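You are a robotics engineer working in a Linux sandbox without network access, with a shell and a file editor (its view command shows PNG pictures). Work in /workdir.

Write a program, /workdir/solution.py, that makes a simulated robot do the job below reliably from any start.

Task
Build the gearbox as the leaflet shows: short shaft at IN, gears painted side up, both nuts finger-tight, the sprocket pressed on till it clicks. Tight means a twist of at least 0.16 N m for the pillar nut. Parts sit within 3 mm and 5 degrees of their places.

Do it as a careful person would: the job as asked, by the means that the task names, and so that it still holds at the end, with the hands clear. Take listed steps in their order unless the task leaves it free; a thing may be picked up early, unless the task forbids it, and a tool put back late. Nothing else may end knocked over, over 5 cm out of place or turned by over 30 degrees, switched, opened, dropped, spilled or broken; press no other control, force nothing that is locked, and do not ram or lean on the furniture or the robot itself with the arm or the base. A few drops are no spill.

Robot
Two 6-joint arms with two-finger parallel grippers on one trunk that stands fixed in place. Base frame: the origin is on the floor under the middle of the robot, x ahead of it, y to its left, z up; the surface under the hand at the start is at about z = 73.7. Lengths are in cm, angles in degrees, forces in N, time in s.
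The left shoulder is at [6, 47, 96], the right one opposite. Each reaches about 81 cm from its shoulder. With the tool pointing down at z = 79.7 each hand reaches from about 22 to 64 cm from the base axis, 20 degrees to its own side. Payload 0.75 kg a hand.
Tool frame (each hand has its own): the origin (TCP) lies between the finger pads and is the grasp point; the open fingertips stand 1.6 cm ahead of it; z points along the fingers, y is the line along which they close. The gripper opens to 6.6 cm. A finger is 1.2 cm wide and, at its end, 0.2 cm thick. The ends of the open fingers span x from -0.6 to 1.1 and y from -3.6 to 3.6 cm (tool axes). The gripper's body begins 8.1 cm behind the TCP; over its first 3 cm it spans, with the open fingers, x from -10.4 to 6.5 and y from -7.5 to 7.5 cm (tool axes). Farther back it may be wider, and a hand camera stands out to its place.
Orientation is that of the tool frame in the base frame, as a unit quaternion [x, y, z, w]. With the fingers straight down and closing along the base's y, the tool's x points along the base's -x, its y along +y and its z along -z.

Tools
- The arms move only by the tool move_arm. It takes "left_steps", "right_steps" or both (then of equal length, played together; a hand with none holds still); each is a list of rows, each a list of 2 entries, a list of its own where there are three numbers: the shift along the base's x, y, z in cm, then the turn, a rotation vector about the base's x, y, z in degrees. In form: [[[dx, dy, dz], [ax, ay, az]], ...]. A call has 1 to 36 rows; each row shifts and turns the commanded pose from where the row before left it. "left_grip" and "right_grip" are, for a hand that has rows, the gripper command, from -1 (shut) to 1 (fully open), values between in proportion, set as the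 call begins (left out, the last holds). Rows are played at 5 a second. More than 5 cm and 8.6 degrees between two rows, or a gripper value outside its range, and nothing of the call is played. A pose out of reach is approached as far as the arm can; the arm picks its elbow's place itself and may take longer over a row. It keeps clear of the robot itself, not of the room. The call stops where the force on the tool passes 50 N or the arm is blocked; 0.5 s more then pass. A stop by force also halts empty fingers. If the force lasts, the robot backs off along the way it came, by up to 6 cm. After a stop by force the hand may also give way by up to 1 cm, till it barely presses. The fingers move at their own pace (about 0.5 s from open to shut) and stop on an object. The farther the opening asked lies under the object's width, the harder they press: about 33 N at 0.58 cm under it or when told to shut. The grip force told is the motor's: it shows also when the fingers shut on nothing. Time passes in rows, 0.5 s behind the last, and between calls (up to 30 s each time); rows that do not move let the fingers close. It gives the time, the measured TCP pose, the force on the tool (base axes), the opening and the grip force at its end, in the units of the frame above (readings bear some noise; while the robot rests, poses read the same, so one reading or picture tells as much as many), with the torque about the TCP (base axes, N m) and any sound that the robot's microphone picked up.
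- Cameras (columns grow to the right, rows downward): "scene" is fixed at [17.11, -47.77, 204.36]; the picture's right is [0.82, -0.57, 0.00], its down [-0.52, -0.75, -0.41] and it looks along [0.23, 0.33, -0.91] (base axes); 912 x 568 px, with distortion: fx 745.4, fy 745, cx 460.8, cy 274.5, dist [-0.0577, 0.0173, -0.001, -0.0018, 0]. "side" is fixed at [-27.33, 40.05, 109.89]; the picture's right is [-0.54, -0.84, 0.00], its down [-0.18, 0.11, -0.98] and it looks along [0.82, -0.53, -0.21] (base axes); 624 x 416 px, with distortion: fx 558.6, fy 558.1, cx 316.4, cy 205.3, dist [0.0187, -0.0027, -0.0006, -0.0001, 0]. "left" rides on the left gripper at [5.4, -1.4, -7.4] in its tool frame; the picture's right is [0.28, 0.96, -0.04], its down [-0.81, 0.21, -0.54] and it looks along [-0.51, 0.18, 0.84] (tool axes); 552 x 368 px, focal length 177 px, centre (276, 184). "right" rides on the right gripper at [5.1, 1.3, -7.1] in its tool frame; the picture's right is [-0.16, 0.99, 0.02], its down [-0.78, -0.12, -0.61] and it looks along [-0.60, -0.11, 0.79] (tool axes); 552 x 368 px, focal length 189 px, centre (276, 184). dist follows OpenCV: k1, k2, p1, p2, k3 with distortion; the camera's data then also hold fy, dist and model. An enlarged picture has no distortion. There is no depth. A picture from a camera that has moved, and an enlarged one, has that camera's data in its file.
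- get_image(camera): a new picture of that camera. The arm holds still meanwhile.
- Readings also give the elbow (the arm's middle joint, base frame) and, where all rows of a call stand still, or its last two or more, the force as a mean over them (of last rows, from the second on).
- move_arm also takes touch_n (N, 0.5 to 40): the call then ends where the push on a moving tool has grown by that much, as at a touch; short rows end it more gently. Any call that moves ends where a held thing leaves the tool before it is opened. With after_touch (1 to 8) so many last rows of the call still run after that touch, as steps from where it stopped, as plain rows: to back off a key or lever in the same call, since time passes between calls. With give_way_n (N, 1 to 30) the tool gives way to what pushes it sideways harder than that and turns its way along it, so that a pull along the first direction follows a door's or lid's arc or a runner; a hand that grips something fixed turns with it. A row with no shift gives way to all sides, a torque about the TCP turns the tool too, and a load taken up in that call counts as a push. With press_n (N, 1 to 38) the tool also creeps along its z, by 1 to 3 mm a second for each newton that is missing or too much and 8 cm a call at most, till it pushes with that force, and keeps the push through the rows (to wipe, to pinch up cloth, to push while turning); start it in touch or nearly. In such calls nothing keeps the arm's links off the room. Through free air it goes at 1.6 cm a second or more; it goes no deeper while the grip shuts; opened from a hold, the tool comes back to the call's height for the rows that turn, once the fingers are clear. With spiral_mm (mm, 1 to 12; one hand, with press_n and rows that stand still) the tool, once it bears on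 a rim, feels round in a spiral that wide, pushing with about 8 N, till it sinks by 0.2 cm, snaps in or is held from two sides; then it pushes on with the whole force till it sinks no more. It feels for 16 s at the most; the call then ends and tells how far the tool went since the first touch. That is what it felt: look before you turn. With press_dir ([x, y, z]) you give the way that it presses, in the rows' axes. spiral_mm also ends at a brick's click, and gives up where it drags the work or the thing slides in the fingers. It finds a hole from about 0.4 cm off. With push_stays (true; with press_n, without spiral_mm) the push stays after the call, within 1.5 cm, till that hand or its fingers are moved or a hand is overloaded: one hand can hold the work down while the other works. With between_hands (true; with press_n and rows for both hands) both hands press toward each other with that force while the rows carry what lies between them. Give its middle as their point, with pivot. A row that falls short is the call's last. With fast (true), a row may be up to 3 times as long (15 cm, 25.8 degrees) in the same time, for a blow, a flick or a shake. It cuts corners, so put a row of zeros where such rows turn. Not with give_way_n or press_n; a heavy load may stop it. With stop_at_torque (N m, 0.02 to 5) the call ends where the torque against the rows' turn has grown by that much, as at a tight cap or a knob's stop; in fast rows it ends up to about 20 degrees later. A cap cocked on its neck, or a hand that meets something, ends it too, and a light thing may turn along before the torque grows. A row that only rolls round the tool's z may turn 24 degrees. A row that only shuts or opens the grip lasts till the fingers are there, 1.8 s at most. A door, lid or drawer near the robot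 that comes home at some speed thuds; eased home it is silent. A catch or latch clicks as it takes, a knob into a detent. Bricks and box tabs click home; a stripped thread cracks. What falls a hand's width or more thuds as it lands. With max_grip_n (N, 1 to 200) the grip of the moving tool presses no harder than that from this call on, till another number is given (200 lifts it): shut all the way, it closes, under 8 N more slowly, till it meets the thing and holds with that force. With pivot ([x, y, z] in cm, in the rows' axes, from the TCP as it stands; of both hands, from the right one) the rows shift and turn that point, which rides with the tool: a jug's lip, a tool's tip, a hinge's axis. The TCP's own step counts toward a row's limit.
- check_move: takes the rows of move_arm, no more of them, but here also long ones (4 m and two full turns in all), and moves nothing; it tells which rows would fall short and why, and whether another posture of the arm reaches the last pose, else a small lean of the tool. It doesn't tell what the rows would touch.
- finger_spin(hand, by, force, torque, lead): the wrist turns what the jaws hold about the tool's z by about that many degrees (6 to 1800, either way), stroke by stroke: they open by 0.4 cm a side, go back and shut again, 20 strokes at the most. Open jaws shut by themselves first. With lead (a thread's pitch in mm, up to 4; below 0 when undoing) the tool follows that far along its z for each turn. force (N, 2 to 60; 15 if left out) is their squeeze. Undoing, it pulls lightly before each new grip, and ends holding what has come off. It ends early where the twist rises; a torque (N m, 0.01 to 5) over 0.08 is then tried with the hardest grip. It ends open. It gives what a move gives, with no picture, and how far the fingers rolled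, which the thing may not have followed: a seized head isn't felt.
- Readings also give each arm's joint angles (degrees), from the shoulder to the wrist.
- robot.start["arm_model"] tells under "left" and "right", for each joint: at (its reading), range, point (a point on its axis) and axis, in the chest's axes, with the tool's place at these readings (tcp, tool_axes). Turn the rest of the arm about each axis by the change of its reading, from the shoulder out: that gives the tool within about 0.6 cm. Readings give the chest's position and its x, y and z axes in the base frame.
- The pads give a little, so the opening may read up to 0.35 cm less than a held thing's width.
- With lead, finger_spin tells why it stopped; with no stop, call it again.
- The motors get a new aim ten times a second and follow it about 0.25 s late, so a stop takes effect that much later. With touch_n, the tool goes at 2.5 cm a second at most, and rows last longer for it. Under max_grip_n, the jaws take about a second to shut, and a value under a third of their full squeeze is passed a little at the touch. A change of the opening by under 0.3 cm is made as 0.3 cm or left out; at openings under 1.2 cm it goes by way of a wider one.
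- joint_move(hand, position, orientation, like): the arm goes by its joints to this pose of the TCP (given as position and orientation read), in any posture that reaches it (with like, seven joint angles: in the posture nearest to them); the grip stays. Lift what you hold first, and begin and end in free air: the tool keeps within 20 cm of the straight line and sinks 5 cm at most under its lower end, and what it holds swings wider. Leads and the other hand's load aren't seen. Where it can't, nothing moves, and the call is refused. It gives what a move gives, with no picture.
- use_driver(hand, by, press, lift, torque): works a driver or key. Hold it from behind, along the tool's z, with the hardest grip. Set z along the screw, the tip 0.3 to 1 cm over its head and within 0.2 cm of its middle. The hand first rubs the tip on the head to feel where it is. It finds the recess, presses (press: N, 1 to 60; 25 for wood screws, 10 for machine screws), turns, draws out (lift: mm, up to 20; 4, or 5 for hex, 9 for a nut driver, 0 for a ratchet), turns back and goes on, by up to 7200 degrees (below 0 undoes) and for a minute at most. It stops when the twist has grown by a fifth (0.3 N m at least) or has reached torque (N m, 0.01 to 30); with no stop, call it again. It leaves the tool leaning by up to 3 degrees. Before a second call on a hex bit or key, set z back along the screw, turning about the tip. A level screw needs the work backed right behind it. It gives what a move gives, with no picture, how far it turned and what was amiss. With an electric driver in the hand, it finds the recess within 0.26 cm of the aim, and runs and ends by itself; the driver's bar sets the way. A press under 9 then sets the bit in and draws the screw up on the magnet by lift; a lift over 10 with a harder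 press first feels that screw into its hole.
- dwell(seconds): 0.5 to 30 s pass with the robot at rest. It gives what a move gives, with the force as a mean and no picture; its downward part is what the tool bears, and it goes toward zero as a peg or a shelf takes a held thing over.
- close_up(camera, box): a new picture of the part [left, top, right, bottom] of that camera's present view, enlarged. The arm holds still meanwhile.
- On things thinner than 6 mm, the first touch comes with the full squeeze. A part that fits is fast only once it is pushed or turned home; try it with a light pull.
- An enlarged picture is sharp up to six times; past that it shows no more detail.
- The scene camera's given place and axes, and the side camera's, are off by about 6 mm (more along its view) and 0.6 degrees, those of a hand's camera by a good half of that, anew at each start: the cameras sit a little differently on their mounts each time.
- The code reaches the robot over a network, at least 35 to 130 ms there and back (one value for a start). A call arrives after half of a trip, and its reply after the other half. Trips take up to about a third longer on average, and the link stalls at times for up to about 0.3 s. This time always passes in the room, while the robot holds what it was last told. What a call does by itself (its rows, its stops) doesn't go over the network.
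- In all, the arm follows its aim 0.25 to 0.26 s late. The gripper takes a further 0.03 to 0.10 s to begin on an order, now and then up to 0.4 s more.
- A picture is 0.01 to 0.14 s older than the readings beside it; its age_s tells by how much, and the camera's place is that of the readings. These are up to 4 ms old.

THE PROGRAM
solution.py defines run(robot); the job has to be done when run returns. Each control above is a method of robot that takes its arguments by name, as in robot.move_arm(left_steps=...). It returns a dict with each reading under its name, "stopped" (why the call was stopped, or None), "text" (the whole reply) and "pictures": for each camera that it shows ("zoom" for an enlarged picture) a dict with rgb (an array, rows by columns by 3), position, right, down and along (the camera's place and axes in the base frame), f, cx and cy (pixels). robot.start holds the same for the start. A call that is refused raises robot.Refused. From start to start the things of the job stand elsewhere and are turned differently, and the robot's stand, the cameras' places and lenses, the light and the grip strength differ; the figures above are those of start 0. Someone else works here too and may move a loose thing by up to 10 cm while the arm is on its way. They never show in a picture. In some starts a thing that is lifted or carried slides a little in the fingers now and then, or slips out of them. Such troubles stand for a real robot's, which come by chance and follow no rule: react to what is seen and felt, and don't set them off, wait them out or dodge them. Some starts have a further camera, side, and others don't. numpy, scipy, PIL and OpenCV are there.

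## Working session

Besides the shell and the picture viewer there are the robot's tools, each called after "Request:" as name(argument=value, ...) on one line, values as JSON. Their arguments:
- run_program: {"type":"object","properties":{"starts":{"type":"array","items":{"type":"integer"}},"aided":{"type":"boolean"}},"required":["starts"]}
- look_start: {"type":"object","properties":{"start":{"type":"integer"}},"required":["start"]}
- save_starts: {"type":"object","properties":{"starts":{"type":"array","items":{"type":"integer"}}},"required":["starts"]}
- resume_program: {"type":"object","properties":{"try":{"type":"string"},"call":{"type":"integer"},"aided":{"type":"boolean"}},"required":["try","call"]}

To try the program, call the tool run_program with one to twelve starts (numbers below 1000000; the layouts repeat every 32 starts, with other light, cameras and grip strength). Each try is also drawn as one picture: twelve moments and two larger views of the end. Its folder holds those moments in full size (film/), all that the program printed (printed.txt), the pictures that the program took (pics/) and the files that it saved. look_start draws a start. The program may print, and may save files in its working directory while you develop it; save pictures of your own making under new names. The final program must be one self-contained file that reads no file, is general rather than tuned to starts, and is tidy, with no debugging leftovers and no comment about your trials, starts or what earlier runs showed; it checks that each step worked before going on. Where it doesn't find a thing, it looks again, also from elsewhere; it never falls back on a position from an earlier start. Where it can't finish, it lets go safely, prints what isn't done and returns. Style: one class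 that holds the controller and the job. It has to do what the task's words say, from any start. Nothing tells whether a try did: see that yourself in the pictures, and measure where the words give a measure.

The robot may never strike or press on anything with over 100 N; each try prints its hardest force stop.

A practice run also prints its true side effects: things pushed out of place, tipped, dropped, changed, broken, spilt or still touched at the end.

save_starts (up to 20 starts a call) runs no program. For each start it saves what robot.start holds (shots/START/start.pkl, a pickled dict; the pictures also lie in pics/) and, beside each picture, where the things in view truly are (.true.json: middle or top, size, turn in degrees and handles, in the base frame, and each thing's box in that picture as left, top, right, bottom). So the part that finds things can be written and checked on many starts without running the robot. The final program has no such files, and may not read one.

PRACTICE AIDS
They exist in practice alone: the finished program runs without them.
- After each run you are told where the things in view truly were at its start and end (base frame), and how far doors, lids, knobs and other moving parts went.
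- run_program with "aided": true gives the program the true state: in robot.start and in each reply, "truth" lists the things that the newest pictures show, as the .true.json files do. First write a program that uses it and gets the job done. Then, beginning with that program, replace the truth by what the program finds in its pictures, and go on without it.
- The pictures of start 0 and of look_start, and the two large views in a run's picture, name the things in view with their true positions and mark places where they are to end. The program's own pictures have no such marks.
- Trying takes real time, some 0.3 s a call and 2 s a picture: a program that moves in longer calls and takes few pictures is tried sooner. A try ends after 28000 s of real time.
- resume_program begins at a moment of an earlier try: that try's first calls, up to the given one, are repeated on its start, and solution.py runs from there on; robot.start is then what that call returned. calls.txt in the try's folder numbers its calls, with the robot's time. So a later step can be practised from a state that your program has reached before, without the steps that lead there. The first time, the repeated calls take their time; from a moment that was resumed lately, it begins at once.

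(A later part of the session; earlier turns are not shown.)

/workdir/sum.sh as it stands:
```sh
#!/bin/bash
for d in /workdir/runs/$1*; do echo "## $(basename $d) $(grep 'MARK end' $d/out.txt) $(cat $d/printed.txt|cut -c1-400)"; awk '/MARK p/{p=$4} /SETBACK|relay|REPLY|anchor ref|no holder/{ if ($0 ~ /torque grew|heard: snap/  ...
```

Request:
run_program(starts=[14,26,29,46,58,61,12,24,4,15,19,30], aided=true)

```text
start 14: the program ran to its end; ended at 2106 s after 1225 calls; force stops 0; side effects: none; picture: runs/038_start14/film.png
truly, at the start (base frame, cm): short shaft middle [63.6, 21.9, 78.7], turned -102.0 degrees; long shaft middle [62.4, 16.6, 79.5], turned -102.0 degrees; small red gear middle [52.6, 16.8, 74.9], turned -54.0 degrees; large red gear middle [44.7, -13.8, 74.9], turned 50.0 degrees; large yellow gear middle [49.7, -23.6, 74.9], turned -132.0 degrees; small yellow gear middle [59.2, -7.6, 74.9], turned -23.0 degrees; small blue gear middle [49.8, 25.0, 74.9], turned -107.0 degrees; large blue gear middle [30.6, -10.8, 74.9], turned 123.0 degrees; ball bearing middle [55.8, -30.1, 74.9], turned -77.0 degrees; ball bearing middle [42.3, -1.7, 74.9], turned -22.0 degrees; bearing plate middle [34.6, 6.3, 74.8], turned -108.0 degrees; pillar nut middle [36.3, 27.0, 74.9], turned 52.0 degrees; pillar nut middle [59.3, 4.7, 74.9], turned 33.0 degrees; chain sprocket middle [44.8, 10.1, 75.0], turned -118.0 degrees; oil pipe middle [29.2, -32.9, 77.7], turned -102.0 degrees; tappet bucket middle [38.3, -30.1, 75.6], turned -76.0 degrees
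truly, at the end (base frame, cm): short shaft middle [52.7, 4.6, 79.3], turned -131.0 degrees; long shaft middle [51.8, 0.6, 80.1], turned -115.0 degrees; small red gear middle [52.7, 4.6, 78.3], turned -63.0 degrees; large red gear middle [51.8, 0.6, 78.3], turned 1.0 degrees; large yellow gear middle [52.7, 4.7, 79.7], turned -37.0 degrees; small yellow gear middle [51.8, 0.6, 79.7], turned -4.0 degrees; small blue gear middle [52.6, 4.7, 81.0], turned -102.0 degrees; large blue gear middle [51.8, 0.7, 81.0], turned 58.0 degrees; ball bearing middle [51.8, 0.6, 82.3], turned 47.0 degrees; ball bearing middle [52.7, 4.6, 82.4], turned 13.0 degrees; bearing plate middle [52.2, 2.7, 82.9], turned -102.0 degrees; pillar nut middle [53.8, 9.6, 84.2], turned 0.0 degrees; pillar nut middle [50.7, -4.4, 84.2], turned -156.0 degrees; chain sprocket middle [51.8, 0.6, 84.4], turned -90.0 degrees; oil pipe middle [29.2, -32.9, 77.7], turned -102.0 degrees; camshaft middle [24.2, -51.3, 77.6], turned -102.0 degrees

start 26: the program ran to its end; ended at 1970 s after 1176 calls; force stops 0; side effects: none; picture: runs/038_start26/film.png
truly, at the start (base frame, cm): short shaft middle [57.5, 20.9, 78.6], turned -80.0 degrees; long shaft middle [58.5, 15.4, 79.4], turned -80.0 degrees; small red gear middle [60.2, -22.5, 74.7], turned -158.0 degrees; large red gear middle [65.1, -27.5, 74.7], turned -131.0 degrees; large yellow gear middle [42.7, 10.8, 74.7], turned -71.0 degrees; small yellow gear middle [37.0, 14.8, 74.7], turned -134.0 degrees; small blue gear middle [52.5, 25.0, 74.7], turned -176.0 degrees; large blue gear middle [54.6, -17.2, 74.7], turned 35.0 degrees; ball bearing middle [49.4, 17.2, 74.7], turned -145.0 degrees; ball bearing middle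 [41.8, -17.2, 74.7], turned -149.0 degrees; bearing plate middle [41.0, -3.3, 74.6], turned 102.0 degrees; pillar nut middle [62.7, -3.8, 74.7], turned 26.0 degrees; pillar nut middle [29.1, 18.0, 74.7], turned 104.0 degrees; chain sprocket middle [44.3, -23.0, 74.8], turned 31.0 degrees; oil pipe middle [46.2, -42.8, 77.5], turned -80.0 degrees; tappet bucket middle [57.5, -36.8, 75.4], turned -102.0 degrees
truly, at the end (base frame, cm): short shaft middle [53.9, 0.8, 79.2], turned -74.0 degrees; long shaft middle [54.6, -3.4, 80.0], turned -71.0 degrees; small red gear middle [53.9, 0.8, 78.2], turned 157.0 degrees; large red gear middle [54.6, -3.3, 78.2], turned -77.0 degrees; large yellow gear middle [53.9, 0.8, 79.6], turned -20.0 degrees; small yellow gear middle [54.6, -3.4, 79.6], turned -79.0 degrees; small blue gear middle [53.9, 0.8, 81.0], turned -160.0 degrees; large blue gear middle [54.6, -3.4, 81.0], turned 40.0 degrees; ball bearing middle [53.9, 0.8, 82.4], turned -120.0 degrees; ball bearing middle [54.6, -3.3, 82.4], turned 177.0 degrees; bearing plate middle [54.2, -1.3, 82.9], turned 100.0 degrees; pillar nut middle [55.5, -8.6, 84.2], turned -12.0 degrees; pillar nut middle [53.0, 6.0, 84.2], turned 138.0 degrees; chain sprocket middle [54.6, -3.4, 84.4], turned -50.0 degrees; oil pipe middle [46.2, -42.8, 77.5], turned -80.0 degrees; orange plug lead middle [50.0, 45.5, 74.4]

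start 29: the program ran to its end; ended at 1480 s after 794 calls; force stops 0; side effects: none; picture: runs/038_start29/film.png
truly, at the start (base frame, cm): short shaft middle [52.3, 9.3, 77.4], turned -98.0 degrees; long shaft middle [51.6, 4.0, 78.2], turned -98.0 degrees; small red gear middle [49.3, -25.3, 73.7], turned 170.0 degrees; large red gear middle [41.6, 3.5, 73.7], turned -176.0 degrees; large yellow gear middle [35.7, -38.8, 73.7], turned -99.0 degrees; small yellow gear middle [33.8, -28.4, 73.7], turned 114.0 degrees; small blue gear middle [39.4, -29.3, 73.7], turned 90.0 degrees; large blue gear middle [33.4, -7.3, 73.7], turned -142.0 degrees; ball bearing middle [52.0, -2.2, 73.7], turned 78.0 degrees; ball bearing middle [32.7, 3.5, 73.7], turned 178.0 degrees; bearing plate middle [23.8, -5.0, 73.6], turned -105.0 degrees; pillar nut middle [24.7, 13.6, 73.7], turned 143.0 degrees; pillar nut middle [48.9, -37.1, 73.7], turned -73.0 degrees; chain sprocket middle [34.6, 14.1, 73.8], turned 145.0 degrees; tappet bucket middle [44.2, -47.6, 74.5], turned -146.0 degrees; tappet bucket middle [33.9, -47.5, 74.5], turned -102.0 degrees
truly, at the end (base frame, cm): short shaft middle [42.8, -8.8, 78.0], turned -98.0 degrees; long shaft middle [42.3, -12.7, 78.8], turned -69.0 degrees; small red gear middle [42.8, -8.7, 77.0], turned 174.0 degrees; large red gear middle [42.3, -12.7, 77.0], turned -101.0 degrees; large yellow gear middle [42.8, -8.8, 78.4], turned 165.0 degrees; small yellow gear middle [42.3, -12.7, 78.4], turned 32.0 degrees; small blue gear middle [42.8, -8.8, 79.7], turned 59.0 degrees; large blue gear middle [42.3, -12.8, 79.7], turned 142.0 degrees; ball bearing middle [42.3, -12.7, 81.0], turned 104.0 degrees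; ball bearing middle [42.8, -8.8, 81.0], turned 168.0 degrees; bearing plate middle [42.5, -10.7, 81.5], turned 82.0 degrees; pillar nut middle [43.5, -3.8, 82.8], turned 61.0 degrees; pillar nut middle [41.6, -17.7, 82.8], turned -47.0 degrees; chain sprocket middle [42.3, -12.7, 83.0], turned 166.0 degrees; oil pipe middle [22.5, -48.0, 76.2], turned -98.0 degrees; tappet bucket middle [33.9, -47.5, 74.5], turned -102.0 degrees

start 46: the program ran to its end; ended at 1934 s after 1149 calls; force stops 0; side effects: none; picture: runs/038_start46/film.png
truly, at the start (base frame, cm): short shaft middle [63.6, 21.9, 78.7], turned -102.0 degrees; long shaft middle [62.4, 16.6, 79.5], turned -102.0 degrees; small red gear middle [52.6, 16.8, 74.9], turned -54.0 degrees; large red gear middle [44.7, -13.8, 74.9], turned 50.0 degrees; large yellow gear middle [49.7, -23.6, 74.9], turned -132.0 degrees; small yellow gear middle [59.2, -7.6, 74.9], turned -23.0 degrees; small blue gear middle [49.8, 25.0, 74.9], turned -107.0 degrees; large blue gear middle [30.6, -10.8, 74.9], turned 123.0 degrees; ball bearing middle [55.8, -30.1, 74.9], turned -77.0 degrees; ball bearing middle [42.3, -1.7, 74.9], turned -22.0 degrees; bearing plate middle [34.6, 6.3, 74.8], turned -108.0 degrees; pillar nut middle [36.3, 27.0, 74.9], turned 52.0 degrees; pillar nut middle [59.3, 4.7, 74.9], turned 33.0 degrees; chain sprocket middle [44.8, 10.1, 75.0], turned -118.0 degrees; oil pipe middle [29.2, -32.9, 77.7], turned -102.0 degrees; tappet bucket middle [38.3, -30.1, 75.6], turned -76.0 degrees
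truly, at the end (base frame, cm): short shaft middle [52.7, 4.6, 79.3], turned -133.0 degrees; long shaft middle [51.8, 0.6, 80.1], turned -117.0 degrees; small red gear middle [52.7, 4.6, 78.3], turned -84.0 degrees; large red gear middle [51.8, 0.6, 78.3], turned 5.0 degrees; large yellow gear middle [52.7, 4.6, 79.7], turned -37.0 degrees; small yellow gear middle [51.8, 0.6, 79.7], turned 1.0 degrees; small blue gear middle [52.6, 4.6, 81.0], turned -102.0 degrees; large blue gear middle [51.8, 0.6, 81.0], turned 58.0 degrees; ball bearing middle [51.8, 0.6, 82.3], turned 42.0 degrees; ball bearing middle [52.7, 4.6, 82.3], turned -22.0 degrees; bearing plate middle [52.3, 2.6, 82.9], turned -102.0 degrees; pillar nut middle [53.8, 9.6, 84.2], turned -6.0 degrees; pillar nut middle [50.7, -4.4, 84.2], turned -132.0 degrees; chain sprocket middle [51.8, 0.6, 84.4], turned -91.0 degrees; oil pipe middle [29.2, -32.9, 77.7], turned -102.0 degrees; camshaft middle [24.2, -51.3, 77.6], turned -102.0 degrees

start 58: the program ran to its end; ended at 1841 s after 1155 calls; force stops 0; side effects: none; picture: runs/038_start58/film.png
truly, at the start (base frame, cm): short shaft middle [57.5, 20.9, 78.6], turned -80.0 degrees; long shaft middle [58.5, 15.4, 79.4], turned -80.0 degrees; small red gear middle [60.2, -22.6, 74.7], turned -158.0 degrees; large red gear middle [65.1, -27.5, 74.7], turned -131.0 degrees; large yellow gear middle [42.7, 10.8, 74.7], turned -71.0 degrees; small yellow gear middle [37.0, 14.8, 74.7], turned -134.0 degrees; small blue gear middle [52.5, 25.0, 74.7], turned -176.0 degrees; large blue gear middle [54.6, -17.2, 74.7], turned 35.0 degrees; ball bearing middle [49.4, 17.2, 74.7], turned -145.0 degrees; ball bearing middle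 [41.8, -17.2, 74.7], turned -149.0 degrees; bearing plate middle [41.0, -3.3, 74.6], turned 102.0 degrees; pillar nut middle [62.7, -3.8, 74.7], turned 26.0 degrees; pillar nut middle [29.1, 18.0, 74.7], turned 104.0 degrees; chain sprocket middle [44.3, -23.0, 74.8], turned 31.0 degrees
truly, at the end (base frame, cm): short shaft middle [53.9, 0.8, 79.2], turned -75.0 degrees; long shaft middle [54.6, -3.4, 80.0], turned -71.0 degrees; small red gear middle [53.9, 0.7, 78.2], turned 157.0 degrees; large red gear middle [54.6, -3.4, 78.2], turned -78.0 degrees; large yellow gear middle [53.9, 0.8, 79.6], turned -21.0 degrees; small yellow gear middle [54.6, -3.4, 79.6], turned -116.0 degrees; small blue gear middle [53.9, 0.7, 81.0], turned -161.0 degrees; large blue gear middle [54.6, -3.4, 81.0], turned 39.0 degrees; ball bearing middle [53.9, 0.8, 82.4], turned -120.0 degrees; ball bearing middle [54.6, -3.4, 82.4], turned 177.0 degrees; bearing plate middle [54.3, -1.3, 82.9], turned 100.0 degrees; pillar nut middle [55.5, -8.6, 84.2], turned -9.0 degrees; pillar nut middle [53.0, 6.0, 84.2], turned 110.0 degrees; chain sprocket middle [54.6, -3.4, 84.4], turned -51.0 degrees; oil pipe middle [46.2, -42.8, 77.5], turned -80.0 degrees; orange plug lead middle [50.1, 45.8, 74.4]

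start 61: the program ran to its end; ended at 1302 s after 708 calls; force stops 0; side effects: gear blue large is still touched; picture: runs/038_start61/film.png
truly, at the start (base frame, cm): short shaft middle [52.3, 9.3, 77.4], turned -98.0 degrees; long shaft middle [51.6, 4.0, 78.2], turned -98.0 degrees; small red gear middle [49.3, -25.3, 73.7], turned 170.0 degrees; large red gear middle [41.6, 3.5, 73.7], turned -176.0 degrees; large yellow gear middle [35.7, -38.8, 73.7], turned -99.0 degrees; small yellow gear middle [33.8, -28.4, 73.7], turned 114.0 degrees; small blue gear middle [39.4, -29.3, 73.7], turned 90.0 degrees; large blue gear middle [33.4, -7.3, 73.7], turned -142.0 degrees; ball bearing middle [52.0, -2.2, 73.7], turned 78.0 degrees; ball bearing middle [32.7, 3.5, 73.7], turned 178.0 degrees; bearing plate middle [23.8, -5.0, 73.6], turned -105.0 degrees; pillar nut middle [24.7, 13.6, 73.7], turned 143.0 degrees; pillar nut middle [48.9, -37.1, 73.7], turned -73.0 degrees; chain sprocket middle [34.6, 14.1, 73.8], turned 145.0 degrees; oil pipe middle [22.5, -48.0, 76.2], turned -98.0 degrees; tappet bucket middle [27.7, -47.0, 74.5], turned -92.0 degrees
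truly, at the end (base frame, cm): 
Stopped, as the large blue gear is not where it was. Not done: large blue gear, bearing, bearing, plate, nut, nut, sprocket.

start 12: the program ran to its end; ended at 1328 s after 753 calls; force stops 0; side effects: none; picture: runs/038_start12/film.png
truly, at the start (base frame, cm): short shaft middle [47.4, 36.5, 78.2], turned -83.0 degrees; long shaft middle [48.1, 31.3, 78.9], turned -83.0 degrees; small red gear middle [26.2, 4.1, 74.5], turned -88.0 degrees; large red gear middle [33.5, 4.0, 74.5], turned -53.0 degrees; large yellow gear middle [36.0, -16.1, 74.5], turned -147.0 degrees; small yellow gear middle [29.4, -4.5, 74.5], turned -20.0 degrees; small blue gear middle [34.9, 12.1, 74.5], turned -102.0 degrees; large blue gear middle [31.9, 24.3, 74.5], turned 161.0 degrees; ball bearing middle [48.8, 23.9, 74.4], turned 34.0 degrees; ball bearing middle [53.7, -12.7, 74.4], turned -159.0 degrees; bearing plate middle [25.4, 25.3, 74.4], turned -91.0 degrees; pillar nut middle [50.3, -7.3, 74.5], turned -88.0 degrees; pillar nut middle [52.6, 7.7, 74.5], turned 65.0 degrees; chain sprocket middle [35.2, 36.5, 74.5], turned -129.0 degrees; oil pipe middle [33.5, -26.5, 77.1], turned -83.0 degrees; tappet bucket middle [46.0, -22.5, 75.2], turned -98.0 degrees
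truly, at the end (base frame, cm): short shaft middle [42.9, 16.7, 78.7], turned -138.0 degrees; long shaft middle [43.4, 12.7, 79.5], turned -82.0 degrees; small red gear middle [42.9, 16.6, 77.8], turned 18.0 degrees; large red gear middle [43.4, 12.8, 77.8], turned -53.0 degrees; large yellow gear middle [43.0, 16.7, 79.1], turned -115.0 degrees; small yellow gear middle [43.4, 12.8, 79.1], turned 5.0 degrees; small blue gear middle [42.9, 16.7, 80.4], turned 128.0 degrees; large blue gear middle [43.5, 12.8, 80.4], turned -164.0 degrees; ball bearing middle [42.9, 16.7, 81.7], turned 48.0 degrees; ball bearing middle [43.4, 12.7, 81.7], turned -75.0 degrees; bearing plate middle [43.2, 14.7, 82.2], turned 97.0 degrees; pillar nut middle [44.1, 7.8, 83.4], turned -176.0 degrees; pillar nut middle [42.3, 21.6, 83.4], turned -65.0 degrees; chain sprocket middle [43.4, 12.7, 83.6], turned -85.0 degrees; camshaft middle [34.9, -45.5, 77.1], turned -83.0 degrees; oil pipe middle [33.5, -26.5, 77.1], turned -83.0 degrees

start 24: the program ran to its end; ended at 1760 s after 612 calls; force stops 0; side effects: none; picture: runs/038_start24/film.png
truly, at the start (base frame, cm): short shaft middle [44.3, 31.6, 78.1], turned -76.0 degrees; long shaft middle [45.6, 26.5, 78.8], turned -76.0 degrees; small red gear middle [40.6, 23.2, 74.4], turned -162.0 degrees; large red gear middle [53.7, 35.6, 74.4], turned 46.0 degrees; large yellow gear middle [31.2, 21.0, 74.4], turned 22.0 degrees; small yellow gear middle [29.5, -1.5, 74.4], turned -46.0 degrees; small blue gear middle [55.6, -2.5, 74.4], turned 59.0 degrees; large blue gear middle [30.6, 29.7, 74.4], turned -25.0 degrees; ball bearing middle [48.3, -20.0, 74.3], turned -104.0 degrees; ball bearing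 middle [32.1, -11.8, 74.3], turned 82.0 degrees; bearing plate middle [23.1, 12.5, 74.3], turned 87.0 degrees; pillar nut middle [25.8, 28.3, 74.4], turned 24.0 degrees; pillar nut middle [54.5, -14.2, 74.4], turned -167.0 degrees; chain sprocket middle [49.8, -9.5, 74.4], turned -55.0 degrees; tappet bucket middle [43.5, -25.2, 75.1], turned -101.0 degrees; oil pipe middle [38.1, -32.6, 77.0], turned -76.0 degrees
truly, at the end (base frame, cm): short shaft middle [42.3, 11.3, 78.7], turned -110.0 degrees; long shaft middle [43.3, 7.5, 79.4], turned -70.0 degrees; small red gear middle [42.3, 11.4, 77.7], turned -97.0 degrees; large red gear middle [60.1, 38.2, 74.4], turned 46.0 degrees; large yellow gear middle [31.2, 21.0, 74.4], turned 22.0 degrees; small yellow gear middle [29.5, -1.5, 74.4], turned -46.0 degrees; small blue gear middle [55.6, -2.5, 74.4], turned 59.0 degrees; large blue gear middle [30.6, 29.7, 74.4], turned -25.0 degrees; ball bearing middle [48.3, -20.0, 74.3], turned -104.0 degrees; ball bearing middle [32.1, -11.8, 74.3], turned 82.0 degrees; bearing plate middle [26.4, 12.2, 74.3], turned 87.0 degrees; pillar nut middle [25.8, 28.3, 74.4], turned 24.0 degrees; pillar nut middle [54.5, -14.2, 74.4], turned -167.0 degrees; chain sprocket middle [49.8, -9.5, 74.4], turned -55.0 degrees; camshaft middle [41.9, -51.5, 77.4], turned -76.0 degrees; oil pipe middle [38.1, -32.6, 77.0], turned -76.0 degrees
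Stopped, as the large red gear is nowhere to be seen. Not done: large red gear, large yellow gear, small yellow gear, small blue gear, large blue gear, bearing, bearing, plate, nut, nut, sprocket.

start 4: the program ran to its end; ended at 1234 s after 743 calls; force stops 0; side effects: none; picture: runs/038_start4/film.png
truly, at the start (base frame, cm): short shaft middle [56.0, 12.3, 79.0], turned -95.0 degrees; long shaft middle [56.4, 17.7, 79.8], turned -95.0 degrees; small red gear middle [47.8, -29.3, 75.2], turned -111.0 degrees; large red gear middle [36.3, -6.8, 75.2], turned 52.0 degrees; large yellow gear middle [36.8, 17.1, 75.2], turned -125.0 degrees; small yellow gear middle [33.3, -20.4, 75.2], turned -98.0 degrees; small blue gear middle [55.5, -14.5, 75.2], turned -46.0 degrees; large blue gear middle [39.2, 10.3, 75.2], turned -116.0 degrees; ball bearing middle [30.4, 20.1, 75.2], turned 138.0 degrees; ball bearing middle [43.9, 15.8, 75.2], turned -108.0 degrees; bearing plate middle [32.1, 5.4, 75.1], turned -96.0 degrees; pillar nut middle [43.5, -15.6, 75.2], turned 91.0 degrees; pillar nut middle [49.1, 9.8, 75.2], turned -152.0 degrees; chain sprocket middle [56.4, -5.9, 75.3], turned -169.0 degrees; tappet bucket middle [41.6, -34.3, 75.9], turned -39.0 degrees; oil pipe middle [29.6, -41.1, 77.9], turned -95.0 degrees
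truly, at the end (base frame, cm): short shaft middle [47.9, -0.9, 79.6], turned -95.0 degrees; long shaft middle [47.6, -4.9, 80.4], turned -88.0 degrees; small red gear middle [47.9, -0.9, 78.6], turned -170.0 degrees; large red gear middle [47.6, -4.9, 78.6], turned 7.0 degrees; large yellow gear middle [47.9, -0.9, 80.0], turned -100.0 degrees; small yellow gear middle [47.6, -4.9, 80.0], turned -153.0 degrees; small blue gear middle [47.9, -0.9, 81.3], turned -46.0 degrees; large blue gear middle [47.6, -4.9, 81.3], turned -86.0 degrees; ball bearing middle [47.9, -0.9, 82.6], turned -153.0 degrees; ball bearing middle [47.6, -4.9, 82.6], turned -78.0 degrees; bearing plate middle [47.7, -2.8, 83.2], turned -94.0 degrees; pillar nut middle [47.2, -10.0, 84.4], turned 58.0 degrees; pillar nut middle [48.3, 4.2, 84.4], turned -151.0 degrees; chain sprocket middle [47.6, -4.9, 84.6], turned 175.0 degrees; oil pipe middle [29.6, -41.1, 77.9], turned -95.0 degrees; tappet bucket middle [37.5, -45.2, 75.9], turned -121.0 degrees

start 15: the program ran to its end; ended at 1271 s after 745 calls; force stops 0; side effects: none; picture: runs/038_start15/film.png
truly, at the start (base frame, cm): short shaft middle [53.6, 4.8, 77.9], turned -89.0 degrees; long shaft middle [53.5, 10.3, 78.7], turned -89.0 degrees; small red gear middle [37.6, -13.6, 74.0], turned 18.0 degrees; large red gear middle [40.9, -38.2, 74.0], turned -65.0 degrees; large yellow gear middle [56.5, -3.6, 74.0], turned 2.0 degrees; small yellow gear middle [36.6, -30.8, 74.0], turned -45.0 degrees; small blue gear middle [32.0, -21.5, 74.0], turned 60.0 degrees; large blue gear middle [42.7, 2.6, 74.0], turned -92.0 degrees; ball bearing middle [31.9, 10.7, 74.0], turned 147.0 degrees; ball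 bearing middle [57.5, -31.3, 74.0], turned -16.0 degrees; bearing plate middle [28.4, -9.1, 73.9], turned 109.0 degrees; pillar nut middle [56.1, -20.7, 74.0], turned -22.0 degrees; pillar nut middle [42.2, 9.5, 74.0], turned -157.0 degrees; chain sprocket middle [44.1, -29.0, 74.1], turned 80.0 degrees; oil pipe middle [33.1, -51.1, 76.8], turned -89.0 degrees; tappet bucket middle [45.3, -46.4, 74.7], turned -84.0 degrees
truly, at the end (base frame, cm): short shaft middle [47.0, -9.1, 78.5], turned -53.0 degrees; long shaft middle [47.1, -13.2, 79.2], turned -78.0 degrees; small red gear middle [47.0, -9.1, 77.5], turned 17.0 degrees; large red gear middle [47.1, -13.2, 77.5], turned -166.0 degrees; large yellow gear middle [47.0, -9.1, 78.8], turned 27.0 degrees; small yellow gear middle [47.1, -13.2, 78.8], turned -96.0 degrees; small blue gear middle [47.0, -9.1, 80.2], turned 10.0 degrees; large blue gear middle [47.1, -13.2, 80.2], turned -136.0 degrees; ball bearing middle [47.1, -13.2, 81.6], turned 152.0 degrees; ball bearing middle [47.0, -9.1, 81.6], turned 24.0 degrees; bearing plate middle [47.0, -11.1, 82.1], turned 92.0 degrees; pillar nut middle [46.9, -3.9, 83.4], turned 154.0 degrees; pillar nut middle [47.2, -18.4, 83.4], turned 33.0 degrees; chain sprocket middle [47.1, -13.2, 83.6], turned 32.0 degrees; oil pipe middle [33.1, -51.1, 76.8], turned -89.0 degrees; tappet bucket middle [45.3, -46.4, 74.7], turned -84.0 degrees

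start 19: the program ran to its end; ended at 1351 s after 790 calls; force stops 0; side effects: none; picture: runs/038_start19/film.png
truly, at the start (base frame, cm): short shaft middle [56.4, 12.3, 77.9], turned -85.0 degrees; long shaft middle [55.9, 17.7, 78.6], turned -85.0 degrees; small red gear middle [51.0, -26.1, 74.1], turned -86.0 degrees; large red gear middle [34.2, -20.1, 74.1], turned 134.0 degrees; large yellow gear middle [36.6, 14.2, 74.1], turned -20.0 degrees; small yellow gear middle [35.3, -13.6, 74.1], turned 54.0 degrees; small blue gear middle [43.6, -9.4, 74.1], turned -161.0 degrees; large blue gear middle [41.3, 4.3, 74.1], turned 112.0 degrees; ball bearing middle [63.5, 24.0, 74.0], turned 97.0 degrees; ball bearing middle [60.3, -12.6, 74.0], turned -109.0 degrees; bearing plate middle [33.0, 0.8, 74.0], turned -68.0 degrees; pillar nut middle [31.1, 12.1, 74.1], turned 130.0 degrees; pillar nut middle [55.1, -27.8, 74.1], turned 78.0 degrees; chain sprocket middle [37.3, -34.3, 74.1], turned -60.0 degrees; oil pipe middle [39.0, -44.7, 76.8], turned -85.0 degrees; tappet bucket middle [42.9, -39.0, 74.8], turned -130.0 degrees
truly, at the end (base frame, cm): short shaft middle [50.5, -2.0, 78.4], turned -79.0 degrees; long shaft middle [50.9, -6.1, 79.2], turned -77.0 degrees; small red gear middle [50.6, -2.0, 77.5], turned 45.0 degrees; large red gear middle [50.9, -6.1, 77.5], turned 79.0 degrees; large yellow gear middle [50.5, -2.0, 78.8], turned 30.0 degrees; small yellow gear middle [50.9, -6.1, 78.8], turned 14.0 degrees; small blue gear middle [50.5, -2.0, 80.2], turned -76.0 degrees; large blue gear middle [50.9, -6.1, 80.2], turned 122.0 degrees; ball bearing middle [50.5, -2.0, 81.5], turned 81.0 degrees; ball bearing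 middle [50.9, -6.1, 81.5], turned -79.0 degrees; bearing plate middle [50.7, -4.0, 82.0], turned -85.0 degrees; pillar nut middle [50.1, 3.1, 83.3], turned 64.0 degrees; pillar nut middle [51.3, -11.2, 83.3], turned -76.0 degrees; chain sprocket middle [50.9, -6.1, 83.5], turned 117.0 degrees; oil pipe middle [39.0, -44.7, 76.8], turned -85.0 degrees; tappet bucket middle [45.3, -46.1, 74.8], turned -70.0 degrees

start 30: the program ran to its end; ended at 1403 s after 812 calls; force stops 0; side effects: none; picture: runs/038_start30/film.png
truly, at the start (base frame, cm): short shaft middle [53.9, 29.9, 78.5], turned -90.0 degrees; long shaft middle [53.9, 24.7, 79.3], turned -90.0 degrees; small red gear middle [47.3, -17.6, 74.9], turned 170.0 degrees; large red gear middle [37.9, 6.3, 74.9], turned -42.0 degrees; large yellow gear middle [41.6, -21.1, 74.9], turned -154.0 degrees; small yellow gear middle [50.7, 35.3, 74.9], turned 15.0 degrees; small blue gear middle [55.8, 20.0, 74.9], turned 38.0 degrees; large blue gear middle [56.2, -9.6, 74.9], turned -117.0 degrees; ball bearing middle [55.6, 1.6, 74.9], turned -56.0 degrees; ball bearing middle [34.5, -7.1, 74.9], turned -28.0 degrees; bearing plate middle [28.5, 20.5, 74.8], turned 81.0 degrees; pillar nut middle [35.1, 16.4, 74.9], turned 47.0 degrees; pillar nut middle [34.1, 32.2, 74.9], turned 105.0 degrees; chain sprocket middle [45.0, 29.3, 75.0], turned -74.0 degrees; oil pipe middle [31.8, -30.7, 77.4], turned -90.0 degrees; tappet bucket middle [47.7, -25.6, 75.6], turned -92.0 degrees
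truly, at the end (base frame, cm): short shaft middle [46.9, 10.8, 79.1], turned -100.0 degrees; long shaft middle [46.9, 6.9, 79.8], turned -100.0 degrees; small red gear middle [46.9, 10.8, 78.1], turned 15.0 degrees; large red gear middle [46.9, 6.9, 78.1], turned -47.0 degrees; large yellow gear middle [46.9, 10.8, 79.4], turned 47.0 degrees; small yellow gear middle [46.9, 7.0, 79.4], turned 12.0 degrees; small blue gear middle [46.9, 10.8, 80.7], turned 27.0 degrees; large blue gear middle [46.9, 6.9, 80.7], turned -127.0 degrees; ball bearing middle [46.8, 7.0, 82.0], turned 35.0 degrees; ball bearing middle [46.9, 10.8, 82.0], turned -27.0 degrees; bearing plate middle [46.8, 8.9, 82.5], turned 90.0 degrees; pillar nut middle [46.9, 2.0, 83.7], turned 2.0 degrees; pillar nut middle [46.9, 15.7, 83.7], turned 90.0 degrees; chain sprocket middle [46.9, 6.9, 83.9], turned -59.0 degrees; camshaft middle [30.7, -49.8, 77.9], turned -90.0 degrees; oil pipe middle [31.8, -30.7, 77.4], turned -90.0 degrees
```

```bash
cd /workdir; ./sum.sh 038 8
```

```text
## 038_start12 753 p270 MARK end t=1327 
   p4 178 p94 relay large yellow gear right 24 0 1.0 [33.72  1.21 73.87]
   p4 186 p98 SETBACK the large yellow gear is not where it was
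   p4 208 p115 relay large yellow gear right 24 0 1.2 [25.9   3.22 73.87]
   p9 391 p187 relay bearing right 17 0 1.8 [26.31  0.22 73.85]
## 038_start14 1225 p347 MARK end t=2105 
   p1 225 p104 SETBACK the nut is not where it was
   p1 311 p145 relay nut left 40 0 13.7 [31.08 -4.72 74.17]
   p8 536 p229 REPLY stopped in row 6 (left hand): the held thing left the tool []
## 038_start15 745 p260 MARK end t=1270 
   p4 190 p95 relay large yellow gear right 24 0 9.9 [33.63  0.62 73.16]
   p4 197 p99 SETBACK the large yellow gear is not where it was
   p7 306 p153 relay large blue gear left 30 0 1.0 [33.62  0.59 73.13]
## 038_start19 790 p240 MARK end t=1350 
   p12 649 p205 relay nut right 24 0 10.0 [30.83  0.36 73.4 ]
## 038_start24 612 p357 MARK end t=1760 Stopped, as the large red gear is nowhere to be seen. Not done: large red gear, large yellow gear, small yellow gear, small blue gear, large blue gear, bearing, bearing, plate, nut, nut, sprocket.
   p3 161 p83 SETBACK the large red gear is not where it was
   p3 180 p96 SETBACK the large red gear is not where it was
   p3 211 p117 SETBACK the large red gear is not where it was
   p3 246 p140 relay large red gear right 10 0 4.3 [28.   -6.85 73.86]
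   p3 258 p144 SETBACK the fingers missed the large red gear
   p3 292 p165 SETBACK the large red gear is nowhere to be seen
   p3 314 p180 relay large red gear right 10 0 9.4 [28.   -6.86 73.85]
   p3 319 p182 SETBACK the large red gear is not where it was
## 038_start26 1176 p266 MARK end t=1970 
   p12 808 p227 relay nut right 40 0 4.7 [34.5   1.17 73.82]
## 038_start29 794 p288 MARK end t=1479 
   p5 301 p140 REPLY stopped in row 6 (right hand): the held thing left the tool []
## 038_start30 812 p276 MARK end t=1402 
   p2 122 p69 relay small red gear right 30 0 1.5 [28.17 -0.11 74.1 ]
   p4 197 p99 relay large yellow gear right 24 0 1.2 [28.17 -0.11 74.11]
   p6 296 p135 REPLY stopped in row 5 (left hand): the held thing left the tool []
   p9 437 p193 relay bearing right 40 0 4.5 [28.16 -0.1  74.14]
## 038_start4 743 p243 MARK end t=1234 
   p12 667 p218 REPLY stopped in row 14 (right hand): the held thing left the tool []
   p13 691 p224 relay sprocket right 40 0 7.0 [28.41 -1.52 74.64]
## 038_start46 1149 p310 MARK end t=1933 
   p2 287 p125 SETBACK the small red gear is not where it was
   p12 772 p267 relay nut right 24 0 5.1 [32.28  1.04 74.09]
## 038_start58 1155 p260 MARK end t=1841 
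   p12 795 p225 relay nut right 35 0 5.6 [34.5   1.14 74.  ]
## 038_start61 708 p408 MARK end t=1302 Stopped, as the large blue gear is not where it was. Not done: large blue gear, bearing, bearing, plate, nut, nut, sprocket.
   p7 301 p139 REPLY stopped in row 11 (right hand): the held thing left the tool []
   p7 302 p139 REPLY ['heard: thud']
   p7 336 p161 relay large blue gear right 24 0 1.5 [25.9   6.54 73.13]
   p7 342 p165 SETBACK the large blue gear is not where it was
   p7 370 p185 relay large blue gear right 30 0 1.6 [25.89  6.55 73.13]
   p7 373 p187 SETBACK the large blue gear is not where it was
   p7 393 p203 SETBACK the large blue gear is not where it was
   p7 412 p219 relay large blue gear right 10 0 4.2 [31.43 -9.28 73.14]
```

```bash
cd /workdir && grep -v -E "housing (left|right)|learn|travel" runs/038_start24/out.txt | grep -E "large red|SETBACK|relay|rake|gripped" | cut -c1-170 | head -50; echo; grep -v -E "housing (left|right)|learn|travel" runs/038_start61/out.txt | grep -E "large blue|SETBACK|relay|rake|REPLY" | cut -c1-170 | head -30
```

```text
62 p39 found large red gear 0 0.76 TRUE [-0.3 -0.1 -0.2] y46 t0
70 p43 gripped 1.01 1.13
97 p55 gripped 1.01 1.13
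118 p65 rake plate left 30 plate [ 1.   -0.04 -0.  ] 3.50 3.84 [23.64 12.48 73.72]
122 p65 raked [0.06 0.12 0.02]
134 p71 gripped 2.73 2.90
155 p79 ===== large red gear left 30 1.1
158 p81 spot large red gear 0 0.95 1.00 108 [54.16 35.86 73.8 ] [ 0.15  0.13 -0.13]
161 p83 spot large red gear 0 0.01 0.00 108 [54.27 36.39 73.79] [ 0.11  0.53 -0.01]
161 p83 SETBACK the large red gear is not where it was
177 p94 found large red gear 90 0.58 TRUE [29.7 24.9 -0.7] y46 t0
180 p96 spot large red gear 0 0.04 0.07 108 [27.29 13.41 73.85] [-3.15  0.12  0.  ]
180 p96 spot large red gear -118 0.16 0.12 150 [27.24 13.38 73.84] [-3.2   0.09 -0.01]
180 p96 spot large red gear 90 0.44 0.22 27 [28.32 12.27 73.85] [-2.13 -1.01 -0.  ]
180 p96 SETBACK the large red gear is not where it was
207 p115 found large red gear 90 0.51 TRUE [36.  30.  -0.7] y46 t0
211 p117 spot large red gear 0 0.03 0.05 108 [26.55  9.5  73.86] [2.47 1.34 0.  ]
211 p117 spot large red gear -118 0.15 0.10 135 [26.22 10.52 73.9 ] [2.14 2.36 0.05]
211 p117 spot large red gear 90 0.49 0.23 43 [27.92  7.03 73.85] [ 3.84 -1.13  0.  ]
211 p117 SETBACK the large red gear is not where it was
243 p138 found large red gear 90 0.47 TRUE [29.6 31.4 -0.7] y46 t0
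246 p140 spot large red gear 0 0.03 0.06 108 [27.58  9.52 73.86] [-2.89  2.73 -0.  ]
246 p140 spot large red gear -118 0.14 0.13 150 [27.58  9.49 73.88] [-2.89  2.7   0.03]
246 p140 spot large red gear 90 0.53 0.44 27 [28.41  6.9  73.86] [-2.07  0.11 -0.  ]
246 p140 relay large red gear right 10 0 4.3 [28.   -6.85 73.86]
251 p142 spot large red gear 90 0.52 0.45 31 [28.24  6.79 73.86] [-0.16 -0.11 -0.  ]
254 p144 spot large red gear 90 0.41 0.41 27 [28.32  6.83 73.82] [ 0.08  0.05 -0.04]
258 p144 gripped 0.00 5.01
258 p144 SETBACK the fingers missed the large red gear
292 p165 SETBACK the large red gear is nowhere to be seen
296 p167 seen large red gear 0.16 89 [ 0.19  0.05 -0.09] TRUE [16.1 30.4 -3.3] y46 t0
311 p178 found large red gear 90 0.54 TRUE [29.7 24.8 -0.7] y46 t0
314 p180 spot large red gear 0 0.04 0.06 108 [27.24 13.38 73.84] [-3.15  0.02 -0.01]
314 p180 spot large red gear -118 0.17 0.10 150 [27.37 13.43 73.81] [-3.02  0.06 -0.04]
314 p180 spot large red gear 90 0.44 0.37 27 [28.42 12.52 73.85] [-1.97 -0.84 -0.  ]
314 p180 relay large red gear right 10 0 9.4 [28.   -6.86 73.85]
319 p182 spot large red gear 90 0.43 0.28 25 [27.7  13.91 73.85] [-0.72  1.39 -0.  ]
319 p182 SETBACK the large red gear is not where it was
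335 p193 found large red gear 90 0.48 TRUE [29.6 24.6 -0.7] y46 t0
338 p195 spot large red gear 0 0.03 0.06 108 [27.28 13.39 73.85] [-3.2  -0.25 -0.  ]
338 p195 spot large red gear -118 0.16 0.15 150 [27.05 13.33 73.84] [-3.43 -0.3  -0.01]
338 p195 spot large red gear 90 0.45 0.37 27 [28.87 17.27 73.85] [-1.61  3.63 -0.  ]
341 p197 spot large red gear 90 0.51 0.35 37 [28.53 17.58 73.85] [-0.35  0.31  0.  ]
341 p197 relay large red gear left -25 0 10.7 [28.   -6.86 73.85]
344 p199 spot large red gear 90 0.50 0.35 37 [28.52 17.61 73.85] [-0.01  0.03  0.  ]
350 p199 gripped 0.00 5.01
350 p199 SETBACK the fingers missed the large red gear
366 p210 found large red gear 90 0.54 TRUE [29.7 24.8 -0.7] y46 t0
369 p212 spot large red gear 0 0.04 0.06 108 [27.22 13.37 73.86] [-3.17  0.01  0.01]
369 p212 spot large red gear -118 0.18 0.13 150 [27.27 12.56 73.75] [-3.12 -0.8  -0.1 ]

68 p45 found large blue gear 0 0.96 TRUE [-0.3  0.2 -0.1] y-142 t0
131 p71 rake plate right 30 plate [ 0.97 -0.25  0.  ] 2.00 2.74 [24.09 -5.21 72.96]
136 p71 raked [ 0.04 -0.05 -0.02]
285 p133 ===== large blue gear right 24 1.4
288 p135 spot large blue gear 0 0.97 1.00 108 [33.74 -7.3  73.08] [ 0.06  0.2  -0.11]
291 p137 spot large blue gear 0 0.96 1.00 108 [33.75 -7.32 73.09] [ 0.01 -0.02  0.01]
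301 p139 REPLY stopped in row 11 (right hand): the held thing left the tool; the commanded pose is now the measured one []
301 p139 SETBACK stopped in row 11 (right hand): the held thing left the tool; the commanded pose is now the measured one
302 p139 REPLY ['heard: thud']
307 p141 seen large blue gear 0.12 91 [ 0.2   0.23 -0.29] TRUE [-35.7  21.8 -64.8] y-136 t180
332 p159 found large blue gear 90 0.51 TRUE [-14.8  15.8 -59.6] y-136 t180
336 p161 spot large blue gear 0 0.03 0.05 108 [24.75 -7.81 73.13] [ 2.85 -1.35  0.  ]
336 p161 spot large blue gear -118 0.17 0.16 141 [24.67 -7.85 73.03] [ 2.77 -1.4  -0.1 ]
336 p161 spot large blue gear 90 0.43 0.31 39 [25.02 -4.09 73.13] [3.12 2.36 0.  ]
336 p161 relay large blue gear right 24 0 1.5 [25.9   6.54 73.13]
339 p163 spot large blue gear 90 0.41 0.32 41 [25.05 -3.72 73.13] [0.03 0.37 0.  ]
342 p165 spot large blue gear 90 0.37 0.16 38 [25.09 -3.63 73.09] [ 0.04  0.09 -0.03]
342 p165 SETBACK the large blue gear is not where it was
366 p183 found large blue gear 90 0.49 TRUE [-14.8  15.8 -59.6] y-136 t180
370 p185 spot large blue gear 0 0.03 0.04 108 [24.65 -7.69 73.14] [ 2.77 -1.16  0.01]
370 p185 spot large blue gear -118 0.17 0.15 141 [24.69 -7.75 73.1 ] [ 2.81 -1.22 -0.03]
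370 p185 spot large blue gear 90 0.44 0.31 39 [25.08 -4.1  73.13] [ 3.2   2.43 -0.  ]
370 p185 relay large blue gear right 30 0 1.6 [25.89  6.55 73.13]
373 p187 spot large blue gear 90 0.36 0.20 46 [25.17 -3.78 73.13] [ 0.08  0.33 -0.  ]
373 p187 SETBACK the large blue gear is not where it was
390 p201 found large blue gear 90 0.69 TRUE [-17.5  20.1 -59.6] y-136 t180
393 p203 spot large blue gear 0 0.04 0.04 108 [ 23.88 -11.96  73.14] [-0.76 -1.12  0.  ]
393 p203 spot large blue gear -118 0.16 0.16 141 [24.78 -7.81 73.14] [0.14 3.02 0.01]
393 p203 spot large blue gear 90 0.56 0.28 36 [ 25.75 -10.97  73.13] [ 1.11 -0.14  0.  ]
393 p203 SETBACK the large blue gear is not where it was
```

View /workdir/runs/038_start61/film.png

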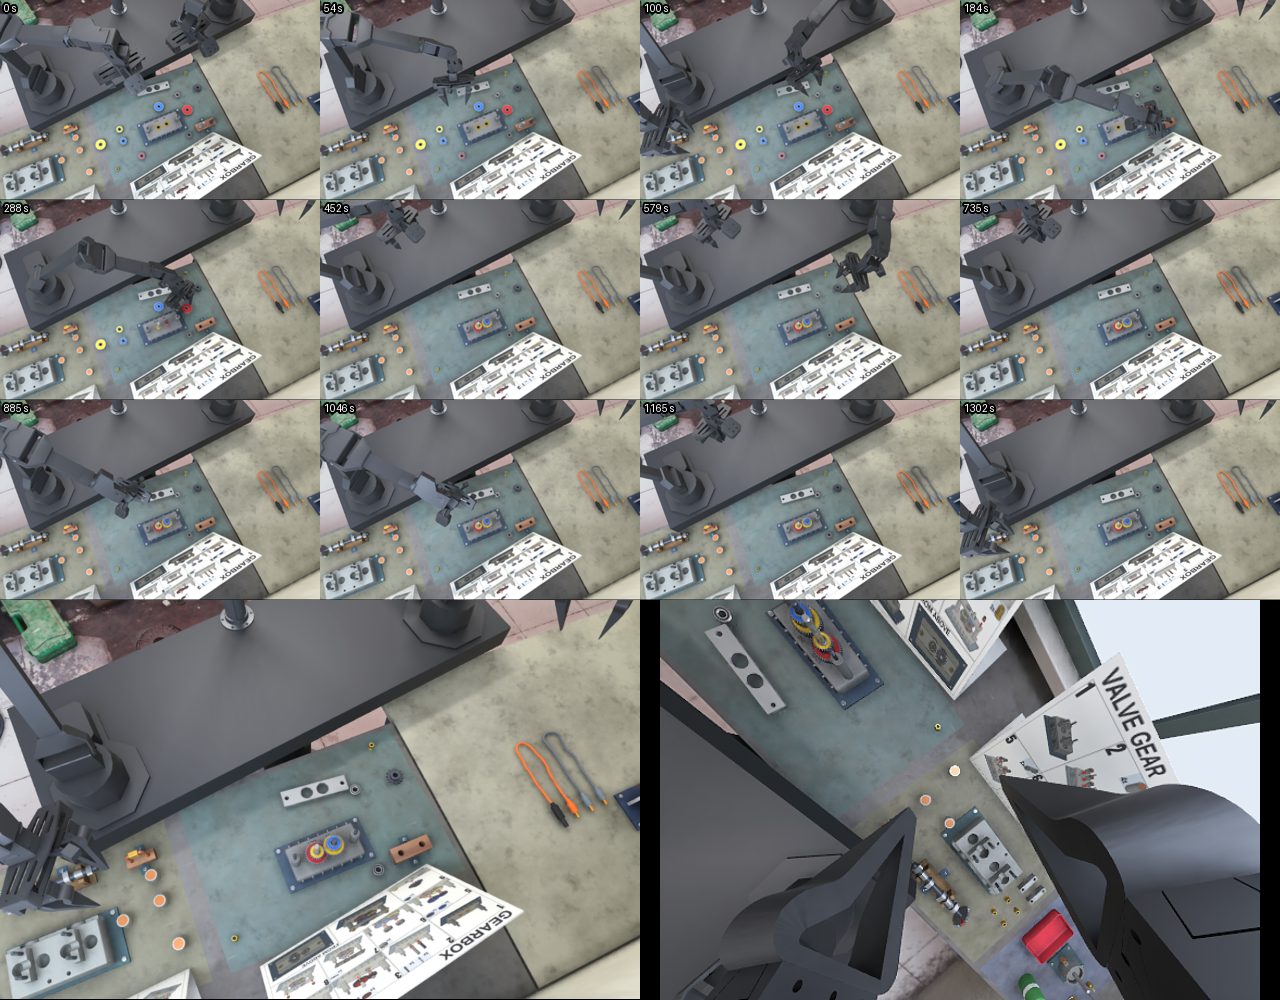

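```bash
cd /workdir; grep -h -E "(spot|found) .* (90|93) " runs/028*/out.txt runs/036*/out.txt | awk '{$1="";$2="";print}' | cut -c1-90 | sort | awk '{k=$1" "$2" "$3; if(c[k]++<14) print}' | sed 's/\[.*TRUE/TRUE/' | awk '/spot/{sub(/\[.*/,"")} {printf "%s;", $0} END{print ""}' | sed 's/  */ /g; s/spot //g'; grep -h -B1 "left the tool" runs/0[2-3]*/out.txt | grep -c REPLY; grep leaflet runs/038_start24/out.txt
```

```text
 found bearing 90 0.47 TRUE [0.8 0.2 0.4] y-71 t90; found bearing 90 0.48 TRUE [ 6.4 35.3 0.4] y-71 t90; found bearing 90 0.48 TRUE [-11.4 -11.8 7. ] y74 t1; found bearing 90 0.49 TRUE [-11.4 -11.8 7. ] y74 t1; found bearing 90 0.51 TRUE [-3.6 2.4 7. ] y74 t1; found bearing 90 0.61 TRUE [-0.5 0.2 0.9] y117 t90; found bearing 90 0.62 TRUE [0.8 0.2 0.4] y-71 t90; found bearing 90 0.63 TRUE [-0. 0.4 0.8] y-168 t90; found bearing 90 0.73 TRUE [0.6 0.3 0.7] y63 t90; found bearing 90 0.79 TRUE [0.1 0.8 0.9] y166 t90; found large yellow gear 90 0.51 TRUE [-1.1 2.7 -0.4] y-89 t0; found large yellow gear 90 0.65 TRUE [12.7 1.1 -0.8] y14 t180; found long shaft 93 0.65 TRUE [-0.5 0.5 0.5] y101 t93; found long shaft 93 0.66 TRUE [ 0. -0.3 0.6] y38 t93; found long shaft 93 0.69 TRUE [ 0.2 -0.7 0.6] y-178 t93; found long shaft 93 0.79 TRUE [0.2 0.4 0.5] y44 t93; found nut 93 0.54 TRUE [-0.3 0.2 0.4] y79 t94; found nut 93 0.79 TRUE [0.6 0.3 0.4] y-172 t99; found nut 93 0.81 TRUE [0.2 0.8 0.6] y76 t92; found nut 93 0.83 TRUE [-0.2 0.2 0.5] y89 t94; found short shaft 93 0.63 TRUE [-0.2 0.3 0.7] y47 t93; found short shaft 93 0.66 TRUE [-0.8 0.5 0.8] y-31 t93; bearing 90 0.18 0.24 34 ; bearing 90 0.46 0.53 36 ; bearing 90 0.47 0.31 36 ; bearing 90 0.47 0.43 30 ; bearing 90 0.48 0.32 34 ; bearing 90 0.48 0.50 36 ; bearing 90 0.49 0.47 36 ; bearing 90 0.49 0.50 24 ; bearing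 90 0.51 0.47 30 ; bearing 90 0.52 0.45 29 ; bearing 90 0.54 0.61 36 ; bearing 90 0.55 0.53 36 ; bearing 90 0.57 0.86 36 ; bearing 90 0.58 0.69 36 ; large red gear 90 0.30 0.17 42 ; large red gear 90 0.32 0.31 42 ; large red gear 90 0.35 0.27 30 ; large red gear 90 0.36 0.21 34 ; large red gear 90 0.42 0.38 39 ; large red gear 90 0.43 0.31 39 ; large red gear 90 0.49 0.32 37 ; large yellow gear 90 0.24 0.19 42 ; large yellow gear 90 0.24 0.34 38 ; large yellow gear 90 0.28 0.18 34 ; large yellow gear 90 0.32 0.24 34 ; large yellow gear 90 0.34 0.28 43 ; large yellow gear 90 0.34 0.36 42 ; large yellow gear 90 0.42 0.38 34 ; large yellow gear 90 0.43 0.29 41 ; large yellow gear 90 0.44 0.40 42 ; large yellow gear 90 0.46 0.27 30 ; large yellow gear 90 0.46 0.34 41 ; large yellow gear 90 0.49 0.41 39 ; long shaft 93 0.58 0.51 74 ; long shaft 93 0.59 0.58 72 ; long shaft 93 0.59 0.71 72 ; long shaft 93 0.65 0.75 77 ; long shaft 93 0.65 0.97 78 ; long shaft 93 0.67 0.75 72 ; long shaft 93 0.68 0.67 75 ; long shaft 93 0.69 0.72 64 ; long shaft 93 0.69 0.82 72 ; long shaft 93 0.70 0.82 73 ; long shaft 93 0.71 0.69 75 ; long shaft 93 0.71 0.91 74 ; long shaft 93 0.73 0.89 74 ; long shaft 93 0.75 0.72 78 ; nut 93 0.23 0.12 41 ; nut 93 0.52 0.38 40 ; nut 93 0.62 0.46 50 ; nut 93 0.63 0.50 52 ; nut 93 0.64 0.36 42 ; nut 93 0.64 0.56 50 ; nut 93 0.64 0.59 41 ; nut 93 0.65 0.50 38 ; nut 93 0.66 0.45 42 ; nut 93 0.67 0.57 42 ; nut 93 0.75 0.63 41 ; nut 93 0.81 0.68 41 ; nut 93 0.82 0.83 41 ; nut 93 0.83 0.83 42 ; short shaft 93 0.51 0.57 74 ; short shaft 93 0.52 0.78 74 ; short shaft 93 0.53 0.43 77 ; short shaft 93 0.55 0.79 72 ; small red gear 90 0.40 0.33 39 ; small red gear 90 0.41 0.31 36 ; small red gear 90 0.49 0.31 39 ; small red gear 90 0.51 0.30 40 ; small red gear 90 0.51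 0.37 38 ; small red gear 90 0.57 0.38 39 ; small yellow gear 90 0.24 0.47 38 ; small yellow gear 90 0.35 0.24 41 ; small yellow gear 90 0.39 0.26 39 ; small yellow gear 90 0.48 0.40 42 ; small yellow gear 90 0.49 0.33 42 ; small yellow gear 90 0.51 0.44 36 ; small yellow gear 90 0.54 0.33 36 ; sprocket -118 0.24 0.29 90 ; sprocket -118 0.25 0.26 90 ; sprocket -118 0.26 0.21 90 ; sprocket -118 0.26 0.32 90 ; sprocket -118 0.51 0.79 90 ; sprocket -118 0.53 0.90 90 ; sprocket -118 0.55 0.78 90 ; sprocket -118 0.58 0.76 90 ; sprocket -118 0.60 0.93 90 ; sprocket -118 0.61 0.82 90 ; sprocket -118 0.63 0.81 90 ; sprocket -118 0.64 0.76 90 ; sprocket -118 0.66 0.82 90 ; sprocket -118 0.68 0.96 90 ;
29
58 p37 leaflet 27.97 [[13.0, 14.0], [13.0, -27.0]]
58 p37 leaflet 6.78 [[21.0, -38.0], [31.0, -78.0]]
```

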